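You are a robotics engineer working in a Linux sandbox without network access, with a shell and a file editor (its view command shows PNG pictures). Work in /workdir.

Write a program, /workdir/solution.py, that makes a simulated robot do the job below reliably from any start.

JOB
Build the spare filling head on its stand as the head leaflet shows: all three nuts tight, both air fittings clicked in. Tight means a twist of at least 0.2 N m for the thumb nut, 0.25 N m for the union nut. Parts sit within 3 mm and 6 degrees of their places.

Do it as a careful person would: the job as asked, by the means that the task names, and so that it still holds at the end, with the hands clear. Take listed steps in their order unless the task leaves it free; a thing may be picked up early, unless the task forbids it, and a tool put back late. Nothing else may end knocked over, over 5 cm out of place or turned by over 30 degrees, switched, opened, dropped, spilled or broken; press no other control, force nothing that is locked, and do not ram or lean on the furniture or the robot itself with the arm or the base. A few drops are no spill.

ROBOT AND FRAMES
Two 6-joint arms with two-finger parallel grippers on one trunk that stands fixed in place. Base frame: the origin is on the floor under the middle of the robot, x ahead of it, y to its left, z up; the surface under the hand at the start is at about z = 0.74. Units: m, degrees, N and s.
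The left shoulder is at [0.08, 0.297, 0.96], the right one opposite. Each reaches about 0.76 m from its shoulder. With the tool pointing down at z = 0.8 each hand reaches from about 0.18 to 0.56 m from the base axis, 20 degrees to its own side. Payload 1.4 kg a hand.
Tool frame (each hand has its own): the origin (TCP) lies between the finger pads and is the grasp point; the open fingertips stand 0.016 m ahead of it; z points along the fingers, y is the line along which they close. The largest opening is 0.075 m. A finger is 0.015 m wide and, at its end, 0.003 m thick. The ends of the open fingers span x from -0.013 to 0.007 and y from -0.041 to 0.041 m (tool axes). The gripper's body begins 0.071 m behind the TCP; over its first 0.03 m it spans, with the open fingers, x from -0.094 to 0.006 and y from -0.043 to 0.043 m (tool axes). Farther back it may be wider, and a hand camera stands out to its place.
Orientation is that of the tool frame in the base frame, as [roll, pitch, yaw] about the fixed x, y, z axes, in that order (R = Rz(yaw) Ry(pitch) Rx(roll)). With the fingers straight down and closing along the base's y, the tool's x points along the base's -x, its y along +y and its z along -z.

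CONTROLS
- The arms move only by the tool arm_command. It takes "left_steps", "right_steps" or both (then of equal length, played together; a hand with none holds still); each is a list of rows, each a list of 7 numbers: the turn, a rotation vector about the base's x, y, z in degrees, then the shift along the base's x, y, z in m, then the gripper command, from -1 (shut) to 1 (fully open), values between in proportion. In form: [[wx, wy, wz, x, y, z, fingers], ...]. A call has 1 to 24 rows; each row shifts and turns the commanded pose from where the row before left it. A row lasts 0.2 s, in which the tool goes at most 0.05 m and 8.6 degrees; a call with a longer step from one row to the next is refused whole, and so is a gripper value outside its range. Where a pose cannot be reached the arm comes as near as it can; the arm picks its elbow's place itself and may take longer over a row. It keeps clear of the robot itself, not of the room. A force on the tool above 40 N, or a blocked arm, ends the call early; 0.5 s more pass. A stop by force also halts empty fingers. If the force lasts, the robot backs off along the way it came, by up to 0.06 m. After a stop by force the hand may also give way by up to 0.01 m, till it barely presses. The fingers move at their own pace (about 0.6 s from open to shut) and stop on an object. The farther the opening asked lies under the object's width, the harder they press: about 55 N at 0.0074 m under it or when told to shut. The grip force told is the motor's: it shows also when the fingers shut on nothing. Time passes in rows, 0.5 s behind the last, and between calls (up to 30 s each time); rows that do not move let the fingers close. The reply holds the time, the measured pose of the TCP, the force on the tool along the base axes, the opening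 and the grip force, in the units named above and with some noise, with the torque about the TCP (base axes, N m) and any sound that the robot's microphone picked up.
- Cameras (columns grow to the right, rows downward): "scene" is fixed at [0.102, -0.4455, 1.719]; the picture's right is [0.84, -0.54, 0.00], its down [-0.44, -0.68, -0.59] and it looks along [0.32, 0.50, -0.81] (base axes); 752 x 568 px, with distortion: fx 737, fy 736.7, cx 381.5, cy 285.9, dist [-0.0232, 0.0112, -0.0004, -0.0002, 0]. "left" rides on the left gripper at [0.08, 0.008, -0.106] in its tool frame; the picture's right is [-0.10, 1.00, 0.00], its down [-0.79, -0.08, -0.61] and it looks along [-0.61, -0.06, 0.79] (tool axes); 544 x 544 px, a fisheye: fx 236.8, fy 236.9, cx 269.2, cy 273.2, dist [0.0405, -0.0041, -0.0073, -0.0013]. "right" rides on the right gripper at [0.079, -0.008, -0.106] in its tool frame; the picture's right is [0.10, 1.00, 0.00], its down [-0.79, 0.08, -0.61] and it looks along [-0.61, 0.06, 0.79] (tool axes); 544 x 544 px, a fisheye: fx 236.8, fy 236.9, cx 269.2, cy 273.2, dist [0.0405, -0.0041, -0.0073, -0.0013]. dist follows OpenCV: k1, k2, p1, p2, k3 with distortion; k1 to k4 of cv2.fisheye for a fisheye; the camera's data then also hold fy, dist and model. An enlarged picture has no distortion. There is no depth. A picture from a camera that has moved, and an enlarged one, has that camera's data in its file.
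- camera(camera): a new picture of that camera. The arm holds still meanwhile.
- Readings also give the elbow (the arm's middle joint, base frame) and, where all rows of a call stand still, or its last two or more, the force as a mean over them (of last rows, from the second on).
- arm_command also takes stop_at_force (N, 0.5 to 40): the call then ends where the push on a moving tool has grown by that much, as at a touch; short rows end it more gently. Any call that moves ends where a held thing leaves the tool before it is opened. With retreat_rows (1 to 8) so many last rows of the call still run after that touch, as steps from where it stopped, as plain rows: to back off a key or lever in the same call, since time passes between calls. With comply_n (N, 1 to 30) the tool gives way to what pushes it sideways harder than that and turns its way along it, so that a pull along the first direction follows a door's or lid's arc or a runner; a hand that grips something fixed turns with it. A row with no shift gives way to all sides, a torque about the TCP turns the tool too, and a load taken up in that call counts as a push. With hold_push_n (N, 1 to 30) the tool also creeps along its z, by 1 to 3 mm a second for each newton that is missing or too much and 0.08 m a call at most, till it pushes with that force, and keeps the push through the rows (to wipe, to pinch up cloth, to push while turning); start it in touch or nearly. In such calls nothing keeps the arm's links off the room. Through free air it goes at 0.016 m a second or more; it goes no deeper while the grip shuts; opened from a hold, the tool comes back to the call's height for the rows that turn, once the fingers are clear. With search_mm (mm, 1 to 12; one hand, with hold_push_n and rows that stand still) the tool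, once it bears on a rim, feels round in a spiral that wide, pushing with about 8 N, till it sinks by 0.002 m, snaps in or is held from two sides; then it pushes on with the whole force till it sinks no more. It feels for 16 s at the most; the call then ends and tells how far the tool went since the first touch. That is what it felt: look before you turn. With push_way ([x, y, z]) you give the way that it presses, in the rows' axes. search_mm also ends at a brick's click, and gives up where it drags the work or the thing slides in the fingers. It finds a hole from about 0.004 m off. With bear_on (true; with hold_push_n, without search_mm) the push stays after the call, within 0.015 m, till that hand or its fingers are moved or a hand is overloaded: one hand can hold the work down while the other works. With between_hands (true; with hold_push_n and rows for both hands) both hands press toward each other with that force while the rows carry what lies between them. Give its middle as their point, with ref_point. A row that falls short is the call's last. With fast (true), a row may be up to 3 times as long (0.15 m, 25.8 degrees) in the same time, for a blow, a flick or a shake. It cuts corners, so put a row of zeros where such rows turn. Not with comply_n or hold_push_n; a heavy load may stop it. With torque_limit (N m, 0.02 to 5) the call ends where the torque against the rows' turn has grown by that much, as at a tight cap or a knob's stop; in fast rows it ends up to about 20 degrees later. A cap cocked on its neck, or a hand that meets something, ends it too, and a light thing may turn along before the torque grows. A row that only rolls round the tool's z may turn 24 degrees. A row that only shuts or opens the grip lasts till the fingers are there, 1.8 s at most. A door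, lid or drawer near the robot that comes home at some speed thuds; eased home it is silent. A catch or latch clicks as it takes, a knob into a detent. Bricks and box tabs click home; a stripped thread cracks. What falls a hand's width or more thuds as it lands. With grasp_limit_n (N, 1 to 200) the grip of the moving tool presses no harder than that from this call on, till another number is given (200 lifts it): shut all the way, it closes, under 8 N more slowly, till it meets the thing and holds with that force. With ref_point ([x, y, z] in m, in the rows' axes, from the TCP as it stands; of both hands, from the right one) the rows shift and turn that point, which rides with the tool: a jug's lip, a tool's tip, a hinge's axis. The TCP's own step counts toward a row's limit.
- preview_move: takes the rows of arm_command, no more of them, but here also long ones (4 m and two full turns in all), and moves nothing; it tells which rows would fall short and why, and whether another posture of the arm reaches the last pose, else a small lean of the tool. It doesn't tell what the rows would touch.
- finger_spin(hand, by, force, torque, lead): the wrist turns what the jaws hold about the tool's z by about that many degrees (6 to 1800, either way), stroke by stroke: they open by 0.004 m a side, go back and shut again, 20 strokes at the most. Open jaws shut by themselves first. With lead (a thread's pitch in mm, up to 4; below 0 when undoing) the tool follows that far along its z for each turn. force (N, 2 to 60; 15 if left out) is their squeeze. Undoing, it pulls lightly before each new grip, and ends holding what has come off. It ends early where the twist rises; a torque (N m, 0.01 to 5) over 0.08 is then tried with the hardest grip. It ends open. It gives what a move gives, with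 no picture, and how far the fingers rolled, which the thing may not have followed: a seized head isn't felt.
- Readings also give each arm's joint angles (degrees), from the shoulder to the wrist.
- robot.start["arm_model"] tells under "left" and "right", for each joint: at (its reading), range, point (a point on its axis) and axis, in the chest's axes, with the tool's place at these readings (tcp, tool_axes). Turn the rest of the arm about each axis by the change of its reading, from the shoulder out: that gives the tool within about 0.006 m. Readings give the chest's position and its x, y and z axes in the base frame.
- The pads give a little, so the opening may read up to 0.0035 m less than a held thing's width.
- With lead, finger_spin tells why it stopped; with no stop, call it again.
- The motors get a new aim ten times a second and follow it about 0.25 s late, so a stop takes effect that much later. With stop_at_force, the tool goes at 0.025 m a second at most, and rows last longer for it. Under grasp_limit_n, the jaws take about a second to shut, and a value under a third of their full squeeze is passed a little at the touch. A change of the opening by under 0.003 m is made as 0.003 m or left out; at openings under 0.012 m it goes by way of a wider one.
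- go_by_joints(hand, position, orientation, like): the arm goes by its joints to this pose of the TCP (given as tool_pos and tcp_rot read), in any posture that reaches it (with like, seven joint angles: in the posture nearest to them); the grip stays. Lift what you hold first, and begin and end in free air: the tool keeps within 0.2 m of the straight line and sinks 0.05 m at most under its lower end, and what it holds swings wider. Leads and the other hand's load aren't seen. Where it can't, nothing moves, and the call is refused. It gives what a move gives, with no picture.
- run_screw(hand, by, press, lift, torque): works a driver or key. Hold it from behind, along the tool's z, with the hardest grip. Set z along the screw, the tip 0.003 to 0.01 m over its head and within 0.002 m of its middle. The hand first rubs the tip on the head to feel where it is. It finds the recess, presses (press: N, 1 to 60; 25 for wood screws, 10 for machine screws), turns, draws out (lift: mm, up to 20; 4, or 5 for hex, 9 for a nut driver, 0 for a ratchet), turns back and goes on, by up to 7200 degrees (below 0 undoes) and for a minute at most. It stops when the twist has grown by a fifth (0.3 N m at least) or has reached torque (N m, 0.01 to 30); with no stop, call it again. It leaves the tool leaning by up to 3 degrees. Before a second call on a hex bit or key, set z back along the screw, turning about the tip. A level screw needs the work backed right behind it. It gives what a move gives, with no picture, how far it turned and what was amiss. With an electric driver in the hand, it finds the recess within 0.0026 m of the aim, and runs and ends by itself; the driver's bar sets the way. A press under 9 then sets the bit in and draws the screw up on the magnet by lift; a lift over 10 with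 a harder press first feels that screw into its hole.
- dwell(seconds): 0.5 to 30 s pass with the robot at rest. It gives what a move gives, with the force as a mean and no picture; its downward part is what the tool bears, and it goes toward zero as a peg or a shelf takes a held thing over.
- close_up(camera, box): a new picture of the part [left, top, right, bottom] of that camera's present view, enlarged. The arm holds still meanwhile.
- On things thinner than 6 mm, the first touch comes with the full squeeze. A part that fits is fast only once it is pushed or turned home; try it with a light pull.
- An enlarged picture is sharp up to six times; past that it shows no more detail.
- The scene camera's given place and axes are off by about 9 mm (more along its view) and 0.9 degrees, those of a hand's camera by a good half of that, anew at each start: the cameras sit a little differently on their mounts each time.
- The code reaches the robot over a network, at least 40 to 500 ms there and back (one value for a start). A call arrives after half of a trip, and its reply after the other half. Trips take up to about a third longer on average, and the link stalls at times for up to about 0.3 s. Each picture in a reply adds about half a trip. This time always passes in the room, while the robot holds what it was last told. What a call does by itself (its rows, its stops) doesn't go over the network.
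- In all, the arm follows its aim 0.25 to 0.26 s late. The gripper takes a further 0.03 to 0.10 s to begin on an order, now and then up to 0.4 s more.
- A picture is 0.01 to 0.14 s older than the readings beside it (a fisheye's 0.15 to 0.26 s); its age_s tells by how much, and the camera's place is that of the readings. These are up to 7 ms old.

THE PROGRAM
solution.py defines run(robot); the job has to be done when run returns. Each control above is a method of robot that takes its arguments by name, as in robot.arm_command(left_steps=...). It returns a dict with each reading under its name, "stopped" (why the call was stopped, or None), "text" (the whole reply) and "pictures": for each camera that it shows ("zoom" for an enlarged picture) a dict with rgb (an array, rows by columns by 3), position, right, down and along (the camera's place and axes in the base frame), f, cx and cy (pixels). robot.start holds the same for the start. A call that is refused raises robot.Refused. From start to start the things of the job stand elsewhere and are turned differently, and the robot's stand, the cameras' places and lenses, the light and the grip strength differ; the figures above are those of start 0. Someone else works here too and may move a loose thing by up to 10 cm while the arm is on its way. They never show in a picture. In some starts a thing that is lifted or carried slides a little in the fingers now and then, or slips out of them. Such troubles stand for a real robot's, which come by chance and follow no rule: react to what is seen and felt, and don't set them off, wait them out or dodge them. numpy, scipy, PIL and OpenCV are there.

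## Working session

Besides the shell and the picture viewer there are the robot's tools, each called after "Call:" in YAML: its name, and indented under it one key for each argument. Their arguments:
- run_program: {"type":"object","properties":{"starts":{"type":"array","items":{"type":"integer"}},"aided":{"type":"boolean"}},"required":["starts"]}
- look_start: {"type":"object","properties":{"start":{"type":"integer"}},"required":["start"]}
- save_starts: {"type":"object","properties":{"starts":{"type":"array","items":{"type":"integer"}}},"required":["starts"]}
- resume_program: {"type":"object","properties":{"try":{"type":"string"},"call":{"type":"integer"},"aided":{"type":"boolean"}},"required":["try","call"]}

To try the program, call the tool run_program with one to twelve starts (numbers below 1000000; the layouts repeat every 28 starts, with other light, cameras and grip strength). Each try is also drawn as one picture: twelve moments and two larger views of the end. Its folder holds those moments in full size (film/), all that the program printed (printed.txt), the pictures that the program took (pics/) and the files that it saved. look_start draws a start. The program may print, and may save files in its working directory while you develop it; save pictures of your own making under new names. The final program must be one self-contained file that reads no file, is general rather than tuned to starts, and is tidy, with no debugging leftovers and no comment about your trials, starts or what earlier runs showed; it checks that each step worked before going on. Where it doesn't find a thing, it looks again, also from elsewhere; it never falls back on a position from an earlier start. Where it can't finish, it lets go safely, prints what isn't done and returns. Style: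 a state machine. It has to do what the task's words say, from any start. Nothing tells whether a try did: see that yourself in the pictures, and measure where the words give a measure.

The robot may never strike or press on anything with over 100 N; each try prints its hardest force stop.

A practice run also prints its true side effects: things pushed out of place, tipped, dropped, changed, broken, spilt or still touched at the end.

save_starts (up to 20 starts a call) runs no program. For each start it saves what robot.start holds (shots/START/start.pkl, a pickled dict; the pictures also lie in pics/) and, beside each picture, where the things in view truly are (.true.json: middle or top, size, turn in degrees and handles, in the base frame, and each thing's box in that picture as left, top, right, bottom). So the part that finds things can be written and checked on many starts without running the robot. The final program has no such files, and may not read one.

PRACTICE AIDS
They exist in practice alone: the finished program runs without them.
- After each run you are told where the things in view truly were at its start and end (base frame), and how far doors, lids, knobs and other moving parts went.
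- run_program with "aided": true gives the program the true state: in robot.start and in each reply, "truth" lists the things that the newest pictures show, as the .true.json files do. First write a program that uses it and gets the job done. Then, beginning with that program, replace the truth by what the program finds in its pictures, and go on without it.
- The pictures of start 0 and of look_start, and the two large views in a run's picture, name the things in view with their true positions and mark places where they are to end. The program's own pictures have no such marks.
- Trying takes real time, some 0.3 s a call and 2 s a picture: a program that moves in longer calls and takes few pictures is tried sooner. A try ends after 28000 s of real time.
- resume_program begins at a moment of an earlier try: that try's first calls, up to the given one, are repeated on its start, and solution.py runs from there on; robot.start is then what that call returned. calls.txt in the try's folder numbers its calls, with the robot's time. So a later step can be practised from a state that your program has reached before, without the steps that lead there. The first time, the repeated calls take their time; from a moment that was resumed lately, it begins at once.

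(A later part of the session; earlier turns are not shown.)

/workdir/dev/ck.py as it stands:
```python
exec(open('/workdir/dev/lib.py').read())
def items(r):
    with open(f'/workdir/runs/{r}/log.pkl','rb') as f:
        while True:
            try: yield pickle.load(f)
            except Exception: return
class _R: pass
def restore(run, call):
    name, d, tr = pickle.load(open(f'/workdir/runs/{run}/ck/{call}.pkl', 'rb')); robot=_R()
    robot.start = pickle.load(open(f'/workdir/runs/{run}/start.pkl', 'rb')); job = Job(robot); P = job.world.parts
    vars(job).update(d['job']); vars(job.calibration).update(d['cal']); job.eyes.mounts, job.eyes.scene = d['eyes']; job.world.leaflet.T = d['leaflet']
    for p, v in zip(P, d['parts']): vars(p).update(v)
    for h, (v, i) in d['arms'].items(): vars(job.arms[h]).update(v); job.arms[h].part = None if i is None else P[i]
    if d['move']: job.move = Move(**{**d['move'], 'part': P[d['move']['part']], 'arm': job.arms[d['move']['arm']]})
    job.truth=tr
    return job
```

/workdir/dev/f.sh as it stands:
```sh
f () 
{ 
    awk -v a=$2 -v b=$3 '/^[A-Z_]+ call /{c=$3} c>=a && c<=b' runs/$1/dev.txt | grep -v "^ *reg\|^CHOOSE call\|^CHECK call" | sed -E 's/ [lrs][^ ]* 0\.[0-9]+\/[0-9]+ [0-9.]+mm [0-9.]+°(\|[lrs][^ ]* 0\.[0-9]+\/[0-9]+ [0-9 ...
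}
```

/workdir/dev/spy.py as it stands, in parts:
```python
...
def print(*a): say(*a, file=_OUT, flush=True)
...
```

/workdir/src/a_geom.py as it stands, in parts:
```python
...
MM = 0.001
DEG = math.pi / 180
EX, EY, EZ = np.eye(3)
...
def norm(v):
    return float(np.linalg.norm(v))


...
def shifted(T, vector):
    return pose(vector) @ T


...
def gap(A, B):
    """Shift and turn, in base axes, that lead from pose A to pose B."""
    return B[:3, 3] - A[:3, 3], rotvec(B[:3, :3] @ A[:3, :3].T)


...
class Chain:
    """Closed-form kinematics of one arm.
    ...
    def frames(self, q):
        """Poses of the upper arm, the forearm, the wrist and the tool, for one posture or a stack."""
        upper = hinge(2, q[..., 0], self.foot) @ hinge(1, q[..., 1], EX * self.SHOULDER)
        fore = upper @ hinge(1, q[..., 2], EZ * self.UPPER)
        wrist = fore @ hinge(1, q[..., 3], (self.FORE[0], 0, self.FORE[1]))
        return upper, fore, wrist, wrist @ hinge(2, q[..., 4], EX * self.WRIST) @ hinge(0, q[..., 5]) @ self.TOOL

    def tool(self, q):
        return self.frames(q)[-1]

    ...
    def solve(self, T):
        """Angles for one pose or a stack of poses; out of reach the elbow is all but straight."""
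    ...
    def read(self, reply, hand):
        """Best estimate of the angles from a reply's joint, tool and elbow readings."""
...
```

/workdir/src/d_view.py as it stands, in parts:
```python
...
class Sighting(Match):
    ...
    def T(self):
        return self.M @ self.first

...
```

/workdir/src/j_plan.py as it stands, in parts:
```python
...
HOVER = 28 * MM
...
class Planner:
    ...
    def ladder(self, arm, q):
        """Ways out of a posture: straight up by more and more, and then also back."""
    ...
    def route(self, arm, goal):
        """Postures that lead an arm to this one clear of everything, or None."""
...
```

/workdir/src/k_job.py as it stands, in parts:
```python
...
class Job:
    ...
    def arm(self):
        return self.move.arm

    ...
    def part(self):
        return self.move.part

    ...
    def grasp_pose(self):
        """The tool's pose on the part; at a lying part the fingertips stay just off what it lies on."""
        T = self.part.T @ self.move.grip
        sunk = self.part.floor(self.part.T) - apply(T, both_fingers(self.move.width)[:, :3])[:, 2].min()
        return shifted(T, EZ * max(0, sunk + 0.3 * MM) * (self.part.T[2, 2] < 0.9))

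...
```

```bash
cd /workdir && . dev/f.sh; f 032_start36 1140 1225 330 | grep -v "settle\|stroke\|fingers"; cat > /tmp/t.py <<'EOF'
exec(open('/workdir/dev/ck.py').read())
import glob
print(sorted(int(os.path.basename(p)[:-4]) for p in glob.glob('/workdir/runs/032_start36/ck/11*.pkl')))
for call in (1155,1158):
    job=restore('032_start36',call); m=job.move
    for h,a in job.arms.items(): print(call,h,a.q/DEG,'aim',a.aim/DEG,a.T[:3,3]/MM,a.T[:3,2],a.opening,a.grip)
    print(m.part.kind.name,m.part.middle/MM,m.cost,m.arm.solve(shifted(job.grasp_pose(),EZ*HOVER))/DEG, 'leaflet',job.world.leaflet.T[:3,3]/MM, 'foot',m.arm.foot/MM)
EOF
python /tmp/t.py; cat dev/spy.py | head -60; ls runs/032_start36 runs/032_start36/film
```

```text
  checked #101 union nut sup 0.55 0.67/298 off [-0.73  0.5   2.15] [-0.29 -0.4   0.  ] true-est [ 0.8 -1.3 -1.7] tilt 0 yaw 163 foot 114
REACH call 1155 t 1906.6 cpu 133 photo eye left final cost 0.2 tilt 20
   !! 1156 {'stopped': 'stopped in row 7 (left hand): the force on the tool passed its limit at 234 N (the readings are from after the stop); the commanded pose is now the measured one'}
REACH: the left arm stopped in row 7 (left hand): the force on the tool passed its limit at 234 N (the readings are from after the stop); the commanded pose is now the measured one
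RECOVER call 1158 t 1914.3 cpu 133
SURVEY call 1161 t 1928.6 cpu 133
  found 9 gripper 64 [-14, -128, 40] | eye 55 [-395, -166, 23] | fitting 67 [-255, 132, 8][-0.99, 0.17, -0.02] | fitting 51 [-176, -152, 7][-0.46, 0.89, -0.02] MISSING []
REACH call 1215 t 1973.2 cpu 151 photo eye left final cost 0.2 tilt 20
  eye_on #102 True sup 0.71 0.98/250 [-0.53 -1.45  1.82] [-0.73  0.05 -0.01] true-est [ 1.2  1.5 -1.8] tilt 0 yaw -149 foot 0
GRASP call 1219 t 1982.0 cpu 152
  eye_on #103 True sup 0.67 0.91/250 [-1.28 -0.74 -0.32] [ 0.27  0.27 -0.  ] true-est [ 2.5  2.2 -1.5] tilt 0 yaw -149 foot 0
[110, 111, 1154, 1155, 1158, 1161]
1155 left [-27.72  53.4  -50.6   76.5   -9.39  80.37] aim [-27.67  52.53 -49.44  77.46  -9.57  80.42] [ 31.45  12.59 173.67] [ 0.18 -0.02 -0.98] 0.075 0.075
1155 right [-88.8  -40.01  34.82  75.15   0.01  -0.78] aim [-88.   -40.15  34.79  75.08   0.     0.  ] [ 555.41 -467.16  265.45] [ 0.4  -0.01 -0.92] 0.0695 0.0695
photo eye [-394.08 -166.15   22.95] 0.21239442903676004 [38.79 16.49 34.53 12.66 -0.52  5.27] leaflet [ 14.36 167.08   0.  ] foot [-182.37 -428.3     0.  ]
1158 left [-25.8   69.19 -68.81  88.37  -8.62  58.49] aim [-25.63  74.91 -77.79  92.    -8.01  57.47] [ 10.03  -2.92 124.54] [ 0.1  -0.15 -0.98] 0.075 0.075
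1158 right [-88.81 -39.99  34.81  75.22  -0.    -0.78] aim [-88.81 -39.97  34.8   75.23  -0.    -0.78] [ 555.15 -467.23  265.42] [ 0.4  -0.01 -0.92] 0.0695 0.0695
photo eye [-394.08 -166.15   22.95] 0.21239442903676004 [38.79 16.49 34.53 12.66 -0.52  5.27] leaflet [ 14.36 167.08   0.  ] foot [-182.37 -428.3     0.  ]


# ---- dev instrumentation ----
import pickle, time, os, traceback
np.set_printoptions(precision=2, suppress=True, linewidth=220)
cv2.setNumThreads(1)
LOG = open('log.pkl', 'wb')
def dump(*item):
    pickle.dump(item, LOG); LOG.flush()
_OUT = open('dev.txt', 'w'); say = print
def print(*a): say(*a, file=_OUT, flush=True)
def slim(reply): return {k: v for k, v in reply.items() if k not in ('truth', 'pictures')}
def spy(cls, name):
    def deco(f):
        orig = getattr(cls, name)
        setattr(cls, name, lambda self, *a, **k: f(orig, self, *a, **k))
    return deco
@spy(Arm, 'send')
def _(orig, self, aims, **k):
    import sys
    q0, aim0 = self.q, self.aim
    try: return orig(self, aims, **k)
    finally: dump('send', sys._getframe(2).f_code.co_name, self.hand, q0, aim0, np.array(aims), self.q, slim(self.reply), self.part and self.part.kind.name, k)
@spy(Arm, 'glide')
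def _(orig, self, postures, *a, **k):
    q0 = self.q; d = self.drag.copy()
    orig(self, postures, *a, **k); dump('glide', self.hand, q0, np.array(postures), self.q, d, a, k, self.part and self.part.kind.name)
@spy(Arm, 'nudge')
def _(orig, self, step):
    q0 = self.q; d = self.kick.copy()
    orig(self, step); dump('nudge', self.hand, q0, step, self.q, d, self.part and self.part.kind.name)
@spy(Arm, 'settle')
def _(orig, self, goal, point, *a, **k):
    t0 = self.reply['t']; e0 = apply(goal, point) - apply(self.T, point)
    ok = orig(self, goal, point, *a, **k)
    print('   settle', self.hand, ok, e0 / MM, '->', (apply(goal, point) - apply(self.T, point)) / MM, gap(self.T, goal)[1] / DEG, '%.1fs' % (self.reply['t'] - t0)); return ok
def pack(v): return dict(png=cv2.imencode('.png', v.rgb)[1], lens=vars(v.lens), told=v.told, T=v.T, camera=v.camera)
runs/032_start36:
calls.txt
ck
dev.txt
film
film.png
log.pkl
ov
pics
printed.txt
solution.py
start.pkl

runs/032_start36/film:
00_0s.png
01_82s.png
02_226s.png
03_388s.png
04_642s.png
05_973s.png
06_1307s.png
07_1630s.png
08_1880s.png
09_2031s.png
10_2236s.png
11_2496s.png
```

```bash
cd /workdir && cat > /tmp/t.py <<'EOF'
exec(open('/workdir/dev/ck.py').read())
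job=restore('032_start36',1155); m=job.move; a=m.arm; P=job.planner
goal=a.solve(shifted(job.grasp_pose(),EZ*HOVER)); a.grip=m.opening
print('low',a.chain.low/DEG,'high',a.chain.high/DEG)
for w in P.ladder(a,a.q): print(len(w),w[-1]/DEG,a.frames(w[-1])[-1][:3,3]/MM)
way=P.route(a,goal)
for q in way: print('way',q/DEG,a.frames(q)[-1][:3,3]/MM)
for it in items('032_start36'):
    if it[0]=='send' and it[7].get('stopped') and '234' in it[7]['stopped']:
        for q in it[5]: print('aim',q/DEG,a.frames(q)[-1][:3,3]/MM)
        print(it[7]['text'][:900])
EOF
python /tmp/t.py; sed -n '/^class Chain/,$p' src/a_geom.py; cat src/e_calib.py
```

```text
low [-173.  -88.  -88.  -88.  -88. -118.] high [148. 118.  85.  88.  88. 118.]
1 [-27.72  53.4  -50.6   76.5   -9.39  80.37] [ 31.45  12.59 173.67]
2 [-27.72  55.97 -61.09  84.    -9.39  80.37] [ 31.48  12.66 197.92]
3 [-28.89   4.93  16.69  57.94  -9.3   79.18] [ -51.46 -158.37  198.68]
3 [-27.72  53.07 -61.09  84.    -9.39  80.37] [ 31.6   12.87 221.82]
4 [-28.89   4.4   10.43  64.75  -9.3   79.18] [ -51.46 -158.37  228.68]
4 [-27.72  49.46 -61.1   84.    -9.39  80.37] [ 30.95  11.63 251.63]
5 [-28.89   4.89   0.78  73.89  -9.3   79.18] [ -51.46 -158.37  268.68]
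5 [-27.72  45.73 -61.11  84.    -9.39  80.37] [ 29.36   8.59 282.3 ]
6 [-28.89   7.25 -12.34  84.    -9.3   79.18] [ -50.13 -155.95  313.79]
way [-27.72  55.97 -61.09  84.    -9.39  80.37] [ 31.48  12.66 197.92]
way [-27.72  53.07 -61.09  84.    -9.39  80.37] [ 31.6   12.87 221.82]
way [38.77  3.18 35.91 24.7  -0.51  5.25] [-371.02 -195.05  130.08]
way [38.79  9.97 28.21 25.53 -0.52  5.27] [-391.79 -169.37  130.08]
way [38.79 13.2  31.97 18.53 -0.52  5.27] [-391.79 -169.37  100.08]
way [38.79 16.49 34.53 12.66 -0.52  5.27] [-391.79 -169.36   75.08]
class Chain:
    """Closed-form kinematics of one arm.

    The angles are swivel, shoulder, elbow, wrist pitch, wrist yaw and roll,
    in radians; all are zero with the upper arm upright and the tool ahead.
    """
    SHOULDER, UPPER, FORE = 0.020, 0.264, (0.245, 0.060)
    WRIST, HAND, OFF_AXIS = 0.074, 0.1663, 0.044
    TOOL = pose((HAND, 0, -OFF_AXIS), [[0, 0, 1], [0, 1, 0], [-1, 0, 0]])
    MOTORS = [0, 1, 3, 4, 5, 6]
    MIDDLE = np.array([0, 0, 90, 0, 90, 0])

    def __init__(self, start, hand):
        model = start["arm_model"][hand]
        side = -1 if hand == "left" else 1
        self.sign = np.array([side, 1, 1, 1, -side, side])
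        self.foot = np.array([*model["point"][0][:2], round(start["chest position"][2], 2)])
        ends = self.angles(np.array(model["range"]).T)
        self.low, self.high = ends.min(0), ends.max(0)

    def angles(self, reading):
        return (np.asarray(reading)[..., self.MOTORS] - self.MIDDLE) * self.sign * DEG

    def frames(self, q):
        """Poses of the upper arm, the forearm, the wrist and the tool, for one posture or a stack."""
        upper = hinge(2, q[..., 0], self.foot) @ hinge(1, q[..., 1], EX * self.SHOULDER)
        fore = upper @ hinge(1, q[..., 2], EZ * self.UPPER)
        wrist = fore @ hinge(1, q[..., 3], (self.FORE[0], 0, self.FORE[1]))
        return upper, fore, wrist, wrist @ hinge(2, q[..., 4], EX * self.WRIST) @ hinge(0, q[..., 5]) @ self.TOOL

    def tool(self, q):
        return self.frames(q)[-1]

    def links(self, q):
        """Tool pose, a point on each joint's axis, and the axes."""
        upper, fore, wrist, T = self.frames(q)
        middle = apply(wrist, EX * self.WRIST)
        points = np.array([self.foot, upper[:3, 3], fore[:3, 3], wrist[:3, 3], middle, middle])
        return T, points, np.array([EZ, upper[:3, 1], upper[:3, 1], upper[:3, 1], wrist[:3, 2], T[:3, 2]])

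    def jacobian(self, q):
        T, points, axes = self.links(q)
        return np.vstack([np.cross(axes, T[:3, 3] - points).T, axes.T])

    def room(self, q):
        """The angle left to the joints' ends and to a straight elbow."""
        bend = q[..., 2] + math.atan2(*self.FORE)
        return np.minimum(np.minimum(q - self.low, self.high - q).min(-1), bend - 15 * DEG)

    def solve(self, T):
        """Angles for one pose or a stack of poses; out of reach the elbow is all but straight."""
        T = np.asarray(T)
        x, y, z, p = (T[..., :3, i] for i in range(4))
        w = p - z * self.HAND - x * self.OFF_AXIS - self.foot
        swivel = np.arctan2(w[..., 1], w[..., 0])
        c, s = np.cos(swivel), np.sin(swivel)
        yaw = np.arcsin(np.clip(c * z[..., 1] - s * z[..., 0], -1, 1))
        slope = np.arctan2(-z[..., 2], c * z[..., 0] + s * z[..., 1])
        up = np.stack([c * np.sin(slope), s * np.sin(slope), np.cos(slope)], -1)
        roll = np.arctan2((y * up).sum(-1), -(x * up).sum(-1))
        out = np.hypot(w[..., 0], w[..., 1]) - self.SHOULDER - self.WRIST * np.cos(slope)
        rise = w[..., 2] + self.WRIST * np.sin(slope)
        fore = math.hypot(*self.FORE)
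        cosine = (out ** 2 + rise ** 2 - self.UPPER ** 2 - fore ** 2) / (2 * self.UPPER * fore)
        bend = np.arccos(np.clip(cosine, -1, math.cos(16 * DEG)))
        shoulder = np.arctan2(out, rise) - np.arctan2(fore * np.sin(bend), self.UPPER + fore * np.cos(bend))
        elbow = bend - math.atan2(*self.FORE)
        return np.stack([swivel, shoulder, elbow, slope - shoulder - elbow, yaw, roll], -1)

    def read(self, reply, hand):
        """Best estimate of the angles from a reply's joint, tool and elbow readings."""
        q = self.angles(reply[hand + "_joint angles"])
        R = Rotation.from_euler("xyz", reply[hand + "_tcp_rot"], degrees=True).as_matrix()
        T, points, axes = self.links(q)
        elbow = np.cross(axes, points[2] - points).T * [1, 1, 0, 0, 0, 0]
        A = np.vstack([self.jacobian(q), elbow, np.eye(6)])
        b = np.concatenate([*gap(T, pose(reply[hand + "_tool_pos"], R)),
                            reply[hand + "_elbow"] - points[2], np.zeros(6)])
        weight = 1 / np.repeat([0.1 * MM, 0.05 * DEG, 0.3 * MM, 0.04 * DEG], [3, 3, 3, 6])
        return q + np.linalg.lstsq(A * weight[:, None], b * weight, rcond=None)[0]


# --------------------------------------------------------------------------
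# Where the arms truly are, learnt from every picture of the bench
# --------------------------------------------------------------------------

def carry(offset):
    """Turns a twist about a point into the same twist about that point plus offset."""
    A = np.eye(6)
    A[:3, 3:] = np.cross(np.eye(3), offset).T
    return A


def root(covariance):
    """Twists, one a row, that span this covariance."""
    values, vectors = np.linalg.eigh(covariance)
    return (vectors * np.sqrt(np.maximum(values, 0))).T


class Calibration:
    """Estimates the base's place at the bench and, for each arm, the joints' offsets and sag."""
    BASE = [20 * MM, 20 * MM, 1.5 * MM, 1.5 * DEG]
    ARM = [*np.array([1.6, 0.4, 0.5, 3, 3, 3.5, 0, 0.4, 0.4, 0.4, 0.5, 0]) * DEG, *[MM] * 3, *[0.4 * DEG] * 3]
    USUAL = np.array([[0, -0.75, 0.6, 0, 0, 0], [0, 2.2, -0.1, 0.5, 0, 0], [0] * 6]) * DEG
    PRIOR = np.array(BASE + ARM + ARM)
    SCATTER = np.diag([0.6 * MM] * 3 + [0.15 * DEG] * 3) ** 2

    def __init__(self, chains, base):
        self.chains = chains
        self.begin(base)

    def begin(self, base):
        self.first_base, self.sightings, self.covariance = base, [], np.eye(len(self.PRIOR))
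        self.adopt(np.zeros(len(self.PRIOR)))

    def adopt(self, state):
        self.state, values = state, state * self.PRIOR
        self.base = pose(values[:3], rot(EZ * values[3])) @ self.first_base
        arms = dict(zip(HANDS, self.USUAL + values[4:].reshape(2, 3, 6)))
        self.offsets = {hand: arm[0] for hand, arm in arms.items()}
        self.sag = {hand: arm[1] for hand, arm in arms.items()}
        self.flange = {hand: motion(arm[2], np.zeros(3)) for hand, arm in arms.items()}

    @staticmethod
    def levers(q):
        upper, fore, slope = np.moveaxis(np.cumsum(q[..., 1:4], -1), -1, 0)
        elbow = np.cos(fore - 14 * DEG) + 0.4 * np.cos(slope) - 1
        return np.stack([0 * upper, 0.26 * (np.sin(upper) + elbow), elbow, np.cos(slope),
                         np.sin(q[..., 4]) * np.sin(slope), 0 * upper], -1)

    def error(self, hand, q):
        return self.offsets[hand] + self.sag[hand] * self.levers(q)

    def frames(self, hand, q):
        *links, tool = self.chains[hand].frames(q + self.error(hand, q))
        return [self.base @ frame for frame in (*links, tool @ self.flange[hand])]

    def jacobian(self, hand, q):
        J = self.chains[hand].jacobian(q + self.error(hand, q))
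        return np.vstack([self.base[:3, :3] @ J[:3], self.base[:3, :3] @ J[3:]])

    def solve(self, hand, T):
        true = self.chains[hand].solve(inv(self.base) @ T @ inv(self.flange[hand]))
        return true - self.error(hand, true - self.offsets[hand])

    def rates(self, hand, q):
        """The tool's pose, and how it moves with the state."""
        T, J = self.frames(hand, q)[-1], self.jacobian(hand, q)
        arm = np.hstack([J, J * self.levers(q), np.kron(np.eye(2), T[:3, :3])])
        arms = [arm * (side == hand) for side in HANDS]
        return T, np.hstack([carry(T[:3, 3])[:, [0, 1, 2, 5]], *arms]) * self.PRIOR

    def doubt(self, hand, q):
        """Covariance of the tool's pose."""
        A = self.rates(hand, q)[1]
        return A @ self.covariance @ A.T + self.SCATTER

    def learn(self, hand, q, seen, information):
        """Takes in that the tool was seen at this pose, with this information about its twist."""
        covariance = np.linalg.inv(information + np.eye(6)) + self.SCATTER
        self.sightings = self.sightings[:20] + self.sightings[20:][-50:]
        self.sightings.append((hand, q, seen, root(np.linalg.inv(covariance))))
        for turn in range(3 if len(self.sightings) < 20 else 1):
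            normal, pull = np.eye(len(self.state)), -self.state
            for side, angles, tool, whiten in self.sightings:
                T, A = self.rates(side, angles)
                A, miss = whiten @ A, whiten @ np.concatenate(gap(T, tool))
                expected = np.eye(6) + (turn == 0) * A @ self.covariance @ A.T
                trust = 1 / (1 + miss @ np.linalg.solve(expected, miss) / 20)
                normal, pull = normal + trust * A.T @ A, pull + trust * A.T @ miss
            self.covariance = np.linalg.inv(normal)
            self.adopt(self.state + self.covariance @ pull)
```

```bash
cd /workdir && cat > /tmp/t.py <<'EOF'
exec(open('/workdir/dev/ck.py').read())
job=restore('032_start36',1155); m=job.move; a=m.arm; P=job.planner
S=[it for it in items('032_start36') if it[0]=='send']
for it in S:
    t=it[7]['t']
    if 1895<t<1930:
        print('--',t,it[1],it[2],'q0',it[3]/DEG,'aim',it[5][-1]/DEG,'q',it[6]/DEG,len(it[5]),it[7]['left_wrist_force'])
        if 1907<t<1916:
            for q in it[5][:12]: print('   aim',q/DEG,a.frames(q)[-1][:3,3]/MM)
EOF
python /tmp/t.py; sed -n '1152,1160p' runs/032_start36/calls.txt; cat runs/032_start36/printed.txt | head
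```

```text
-- 1897.6 glide left q0 [-27.77  51.15 -40.2   69.61  -9.49  80.36] aim [-27.91  51.65 -41.97  64.77  -4.82  33.73] q [-27.8   52.09 -42.38  64.73  -4.9   33.68] 12 [1.6, -0.9, 0.2]
-- 1899.3 fingers left q0 [-27.8   52.09 -42.38  64.73  -4.9   33.68] aim [-27.91  51.65 -41.97  64.77  -4.82  33.73] q [-27.79  52.08 -42.39  64.71  -4.92  33.68] 1 [2.8, -2.2, -0.4]
-- 1902.1 stroke left q0 [-27.79  52.08 -42.39  64.71  -4.92  33.68] aim [-28.53  51.82 -40.08  72.61 -11.26  84.54] q [-27.9   51.67 -40.9   70.4   -9.69  80.42] 11 [2.3, 1.3, 1.4]
-- 1902.9 relax left q0 [-27.9   51.67 -40.9   70.4   -9.69  80.42] aim [-27.9   51.52 -41.12  70.53  -9.75  80.42] q [-27.73  51.42 -40.49  69.88  -9.51  80.4 ] 1 [-3.4, 1.5, -0.3]
-- 1903.9 fingers left q0 [-27.73  51.42 -40.49  69.88  -9.51  80.4 ] aim [-27.9   51.52 -41.12  70.53  -9.75  80.42] q [-27.67  51.53 -40.72  69.98  -9.51  80.42] 1 [-3.0, 2.1, -1.4]
-- 1906.6 glide left q0 [-27.67  51.53 -40.72  69.98  -9.51  80.42] aim [-27.67  52.53 -49.44  77.46  -9.57  80.42] q [-27.72  53.4  -50.6   76.5   -9.39  80.37] 11 [-0.8, 1.0, -1.3]
-- 1913.5 glide left q0 [-27.72  53.4  -50.6   76.5   -9.39  80.37] aim [-28.89   4.78  16.48  58.07  -9.37  79.18] q [-25.8   69.19 -68.81  88.37  -8.62  58.49] 42 [0.6, -0.5, 0.0]
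   aim [-27.72  55.28 -51.92  77.88  -9.45  80.37] [ 30.31  10.05 163.96]
   aim [-27.72  55.57 -53.1   78.72  -9.45  80.37] [ 30.44  10.28 166.73]
   aim [-27.72  56.15 -55.46  80.41  -9.45  80.37] [ 30.59  10.58 172.22]
   aim [-27.72  56.72 -57.82  82.1   -9.45  80.37] [ 30.63  10.65 177.65]
   aim [-27.72  57.3  -60.17  83.78  -9.45  80.37] [ 30.54  10.49 183.02]
   aim [-28.39  53.73 -60.18  82.44  -8.21  78.8 ] [ 35.28  14.47 213.04]
   aim [-28.42  52.19 -57.82  81.65  -8.21  78.77] [ 34.01  11.47 215.32]
   aim [-28.46  50.66 -55.46  80.86  -8.21  78.73] [ 32.63   8.29 217.47]
   aim [-28.5   49.12 -53.1   80.07  -8.2   78.69] [ 31.16   4.95 219.49]
   aim [-28.53  47.58 -50.74  79.28  -8.2   78.66] [ 29.59   1.43 221.36]
   aim [-28.57  46.05 -48.39  78.49  -8.2   78.62] [ 27.92  -2.24 223.09]
   aim [-28.6   44.51 -46.03  77.7   -8.2   78.59] [ 26.17  -6.08 224.67]
-- 1928.6 glide left q0 [-25.8   69.19 -68.81  88.37  -8.62  58.49] aim [ 88.   -40.15  34.79  75.08   0.     0.  ] q [ 87.8  -40.41  34.69  74.92   0.62  -0.58] 62 [0.1, 0.0, 0.9]
1152 1902.9 s arm_command
1153 1903.9 s arm_command
1154 1906.6 s arm_command
1155 1906.7 s close_up
1156 1912.6 s arm_command
1157 1913.5 s go_by_joints
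1158 1914.3 s go_by_joints
1159 1919.2 s arm_command
1160 1924.0 s arm_command
done 17 troubles 5 cpu 225 MB 398
```

```bash
cd /workdir && cat > /tmp/t.py <<'EOF'
exec(open('/workdir/dev/ck.py').read())
import glob
job=restore('032_start36',1155)
b0=math.atan2(*Chain.FORE)
for d in sorted(glob.glob('/workdir/runs/032_*')+glob.glob('/workdir/runs/029_*')):
    run=os.path.basename(d); out=[]
    for it in items(run):
        if it[0]=='send':
            lo=(it[5][:,2]+b0).min()/DEG
            if lo<24: out.append('%s%.0f %s min %.0f end %.0f->%.0f p%.0f F%.0f'%(it[2][0],it[7]['t'],it[1][:3],lo,(it[5][-1,2]+b0)/DEG,(it[6][2]+b0)/DEG,it[5][:,3].max()/DEG,norm(it[7][it[2]+'_wrist_force'])))
    print(run,len(out),' | '.join(out[:9]))
R=[]
for it in items('032_start36'):
    if it[0]=='send' and it[2]=='left' and it[1]=='glide':
        c=job.arms['left'].chain; R.append([it[7]['t'],*(gap(c.tool(it[5][-1]),c.tool(it[6]))[0]/MM),*(gap(c.tool(it[5][-1]),c.tool(it[6]))[1]/DEG)])
R=np.array(R)
for c in np.array_split(R,8): print(c[0,0],np.median(c[:,1:],0))
EOF
python /tmp/t.py
```

```text
029_start1 7 l775 gli min 21 end 40->40 p72 F5 | l832 gli min 18 end 19->20 p86 F1 | l835 gli min 21 end 29->29 p82 F1 | l1106 gli min 21 end 22->22 p83 F5 | l1111 gli min 17 end 37->37 p84 F2 | l1125 gli min 14 end 73->74 p68 F6 | l2207 gli min 15 end 82->82 p85 F2
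029_start10 26 l221 gli min 24 end 30->31 p50 F2 | l278 gli min 15 end 34->35 p85 F1 | l314 gli min 14 end 111->111 p77 F1 | r321 gli min 16 end 44->45 p70 F5 | l383 gli min 17 end 25->26 p73 F2 | l392 gli min 22 end 23->24 p67 F9 | l393 nud min 24 end 24->25 p65 F5 | l400 nud min 24 end 24->25 p65 F10 | l401 nud min 24 end 24->24 p67 F4
029_start11 8 r408 gli min 22 end 32->33 p73 F2 | l1064 gli min 15 end 15->16 p85 F9 | l1068 gli min 18 end 26->27 p79 F7 | l1388 gli min 16 end 111->111 p79 F1 | r1397 gli min 15 end 32->34 p51 F7 | l1583 gli min 23 end 35->36 p78 F2 | l1915 gli min 15 end 32->33 p85 F4 | r2254 gli min 14 end 46->46 p85 F1
029_start15 12 l261 gli min 15 end 74->75 p86 F2 | r903 gli min 15 end 16->16 p87 F1 | r906 gli min 17 end 26->26 p84 F5 | r1170 gli min 19 end 20->18 p85 F4 | r1177 gli min 20 end 51->52 p83 F6 | r1201 gli min 15 end 39->39 p76 F9 | r1389 gli min 20 end 36->35 p50 F1 | r1413 gli min 16 end 76->77 p42 F3 | r1866 gli min 18 end 30->31 p72 F1
029_start16 25 r404 gli min 15 end 24->25 p70 F5 | r410 gli min 22 end 23->24 p50 F2 | r415 gli min 22 end 23->23 p51 F2 | r416 nud min 23 end 23->25 p50 F1 | r420 gli min 22 end 24->24 p51 F1 | r421 nud min 23 end 23->24 p50 F6 | r424 pre min 23 end 24->24 p50 F3 | r425 rel min 24 end 24->24 p50 F1 | r426 rel min 24 end 24->24 p50 F3
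029_start2 17 r402 gli min 15 end 38->39 p85 F3 | r463 gli min 16 end 111->111 p80 F1 | l555 gli min 14 end 16->15 p88 F3 | l558 gli min 16 end 27->27 p85 F4 | l828 gli min 19 end 20->21 p84 F2 | l851 gli min 22 end 117->117 p81 F1 | r871 gli min 16 end 22->22 p84 F4 | r874 gli min 23 end 31->30 p79 F2 | r1150 gli min 15 end 38->39 p75 F2
029_start4 0 
029_start7 6 l235 gli min 21 end 29->29 p68 F4 | l274 gli min 23 end 48->48 p68 F4 | r1208 gli min 24 end 44->45 p67 F5 | l1891 gli min 17 end 93->93 p85 F1 | l1960 gli min 15 end 49->49 p84 F2 | l2283 gli min 15 end 111->111 p85 F1
032_start28 11 r413 gli min 13 end 27->26 p82 F3 | r428 nud min 24 end 26->27 p51 F4 | r430 nud min 24 end 26->27 p49 F8 | r489 gli min 22 end 23->24 p55 F5 | r507 gli min 14 end 111->111 p77 F1 | l1690 gli min 23 end 33->33 p76 F1 | r2164 gli min 22 end 32->34 p51 F5 | l2239 gli min 15 end 22->22 p85 F2 | l2243 gli min 23 end 32->33 p76 F2
032_start34 7 l604 gli min 21 end 22->23 p85 F9 | l1393 gli min 24 end 34->34 p53 F7 | r1725 gli min 15 end 73->73 p77 F2 | r1780 gli min 15 end 23->25 p82 F5 | r1942 gli min 20 end 21->20 p79 F7 | r1951 gli min 16 end 111->111 p84 F1 | r2043 gli min 16 end 34->34 p71 F3
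032_start36 58 r311 gli min 15 end 30->28 p71 F8 | r362 gli min 15 end 111->112 p76 F3 | l435 gli min 24 end 25->25 p80 F6 | l463 gli min 14 end 33->34 p83 F3 | l481 gli min 24 end 25->24 p70 F3 | l487 gli min 15 end 95->94 p82 F2 | l804 gli min 24 end 25->24 p73 F2 | l808 gli min 23 end 24->25 p73 F8 | l809 nud min 21 end 24->24 p72 F5
032_start37 18 l151 gli min 15 end 28->28 p45 F1 | l176 gli min 23 end 89->90 p34 F1 | l240 gli min 24 end 31->31 p50 F3 | r346 gli min 16 end 44->45 p69 F4 | l418 gli min 21 end 30->31 p72 F3 | l777 gli min 19 end 56->56 p85 F1 | l830 gli min 16 end 111->111 p77 F2 | r835 gli min 20 end 21->22 p83 F1 | r838 gli min 23 end 31->31 p79 F6
032_start38 15 l364 gli min 17 end 39->39 p81 F3 | l402 gli min 15 end 111->112 p81 F1 | r409 gli min 16 end 44->44 p70 F3 | l521 gli min 19 end 26->27 p72 F3 | l585 gli min 15 end 111->111 p86 F1 | r937 gli min 15 end 19->19 p85 F2 | r940 gli min 20 end 29->29 p81 F5 | l1382 gli min 15 end 30->31 p68 F8 | l1458 gli min 14 end 111->111 p77 F2
032_start41 9 r458 gli min 17 end 34->35 p48 F1 | r531 gli min 14 end 111->111 p77 F1 | r1050 gli min 23 end 111->111 p77 F1 | l1055 gli min 20 end 21->22 p85 F3 | l1058 gli min 23 end 30->31 p81 F1 | l1362 gli min 20 end 21->22 p85 F3 | l1368 gli min 17 end 45->45 p85 F0 | l1390 gli min 14 end 63->64 p73 F5 | l2056 gli min 16 end 91->91 p83 F1
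032_start42 16 r465 gli min 15 end 46->46 p80 F3 | r534 gli min 23 end 31->33 p71 F4 | l676 gli min 20 end 21->21 p80 F5 | l680 gli min 23 end 30->30 p77 F1 | l982 gli min 22 end 23->23 p78 F5 | r1316 gli min 24 end 31->31 p82 F1 | r1338 gli min 15 end 39->39 p76 F5 | r1730 gli min 23 end 32->33 p73 F3 | r1761 gli min 21 end 22->22 p74 F6
032_start45 5 l250 gli min 15 end 59->59 p85 F1 | l1307 gli min 22 end 34->33 p64 F5 | l1379 gli min 17 end 30->29 p73 F5 | l1606 gli min 15 end 111->111 p77 F1 | l1974 gli min 14 end 37->37 p85 F3
8.3 [-1.05  0.28 -3.14  0.11  0.42 -0.03]
271.7 [-1.42 -0.57 -4.73  0.07  0.63 -0.06]
591.3 [-0.37 -0.08 -3.41  0.13  0.28 -0.04]
845.2 [ 0.39 -0.59 -1.42 -0.02  0.07 -0.05]
1118.1 [-0.65  0.73 -2.16  0.14  0.26  0.01]
1445.6 [-0.22  0.59 -2.3   0.14  0.3   0.  ]
1874.8 [-1.    0.72 -1.7   0.14  0.4   0.02]
2196.2 [-1.3   1.01 -2.43  0.21  0.37  0.07]
```

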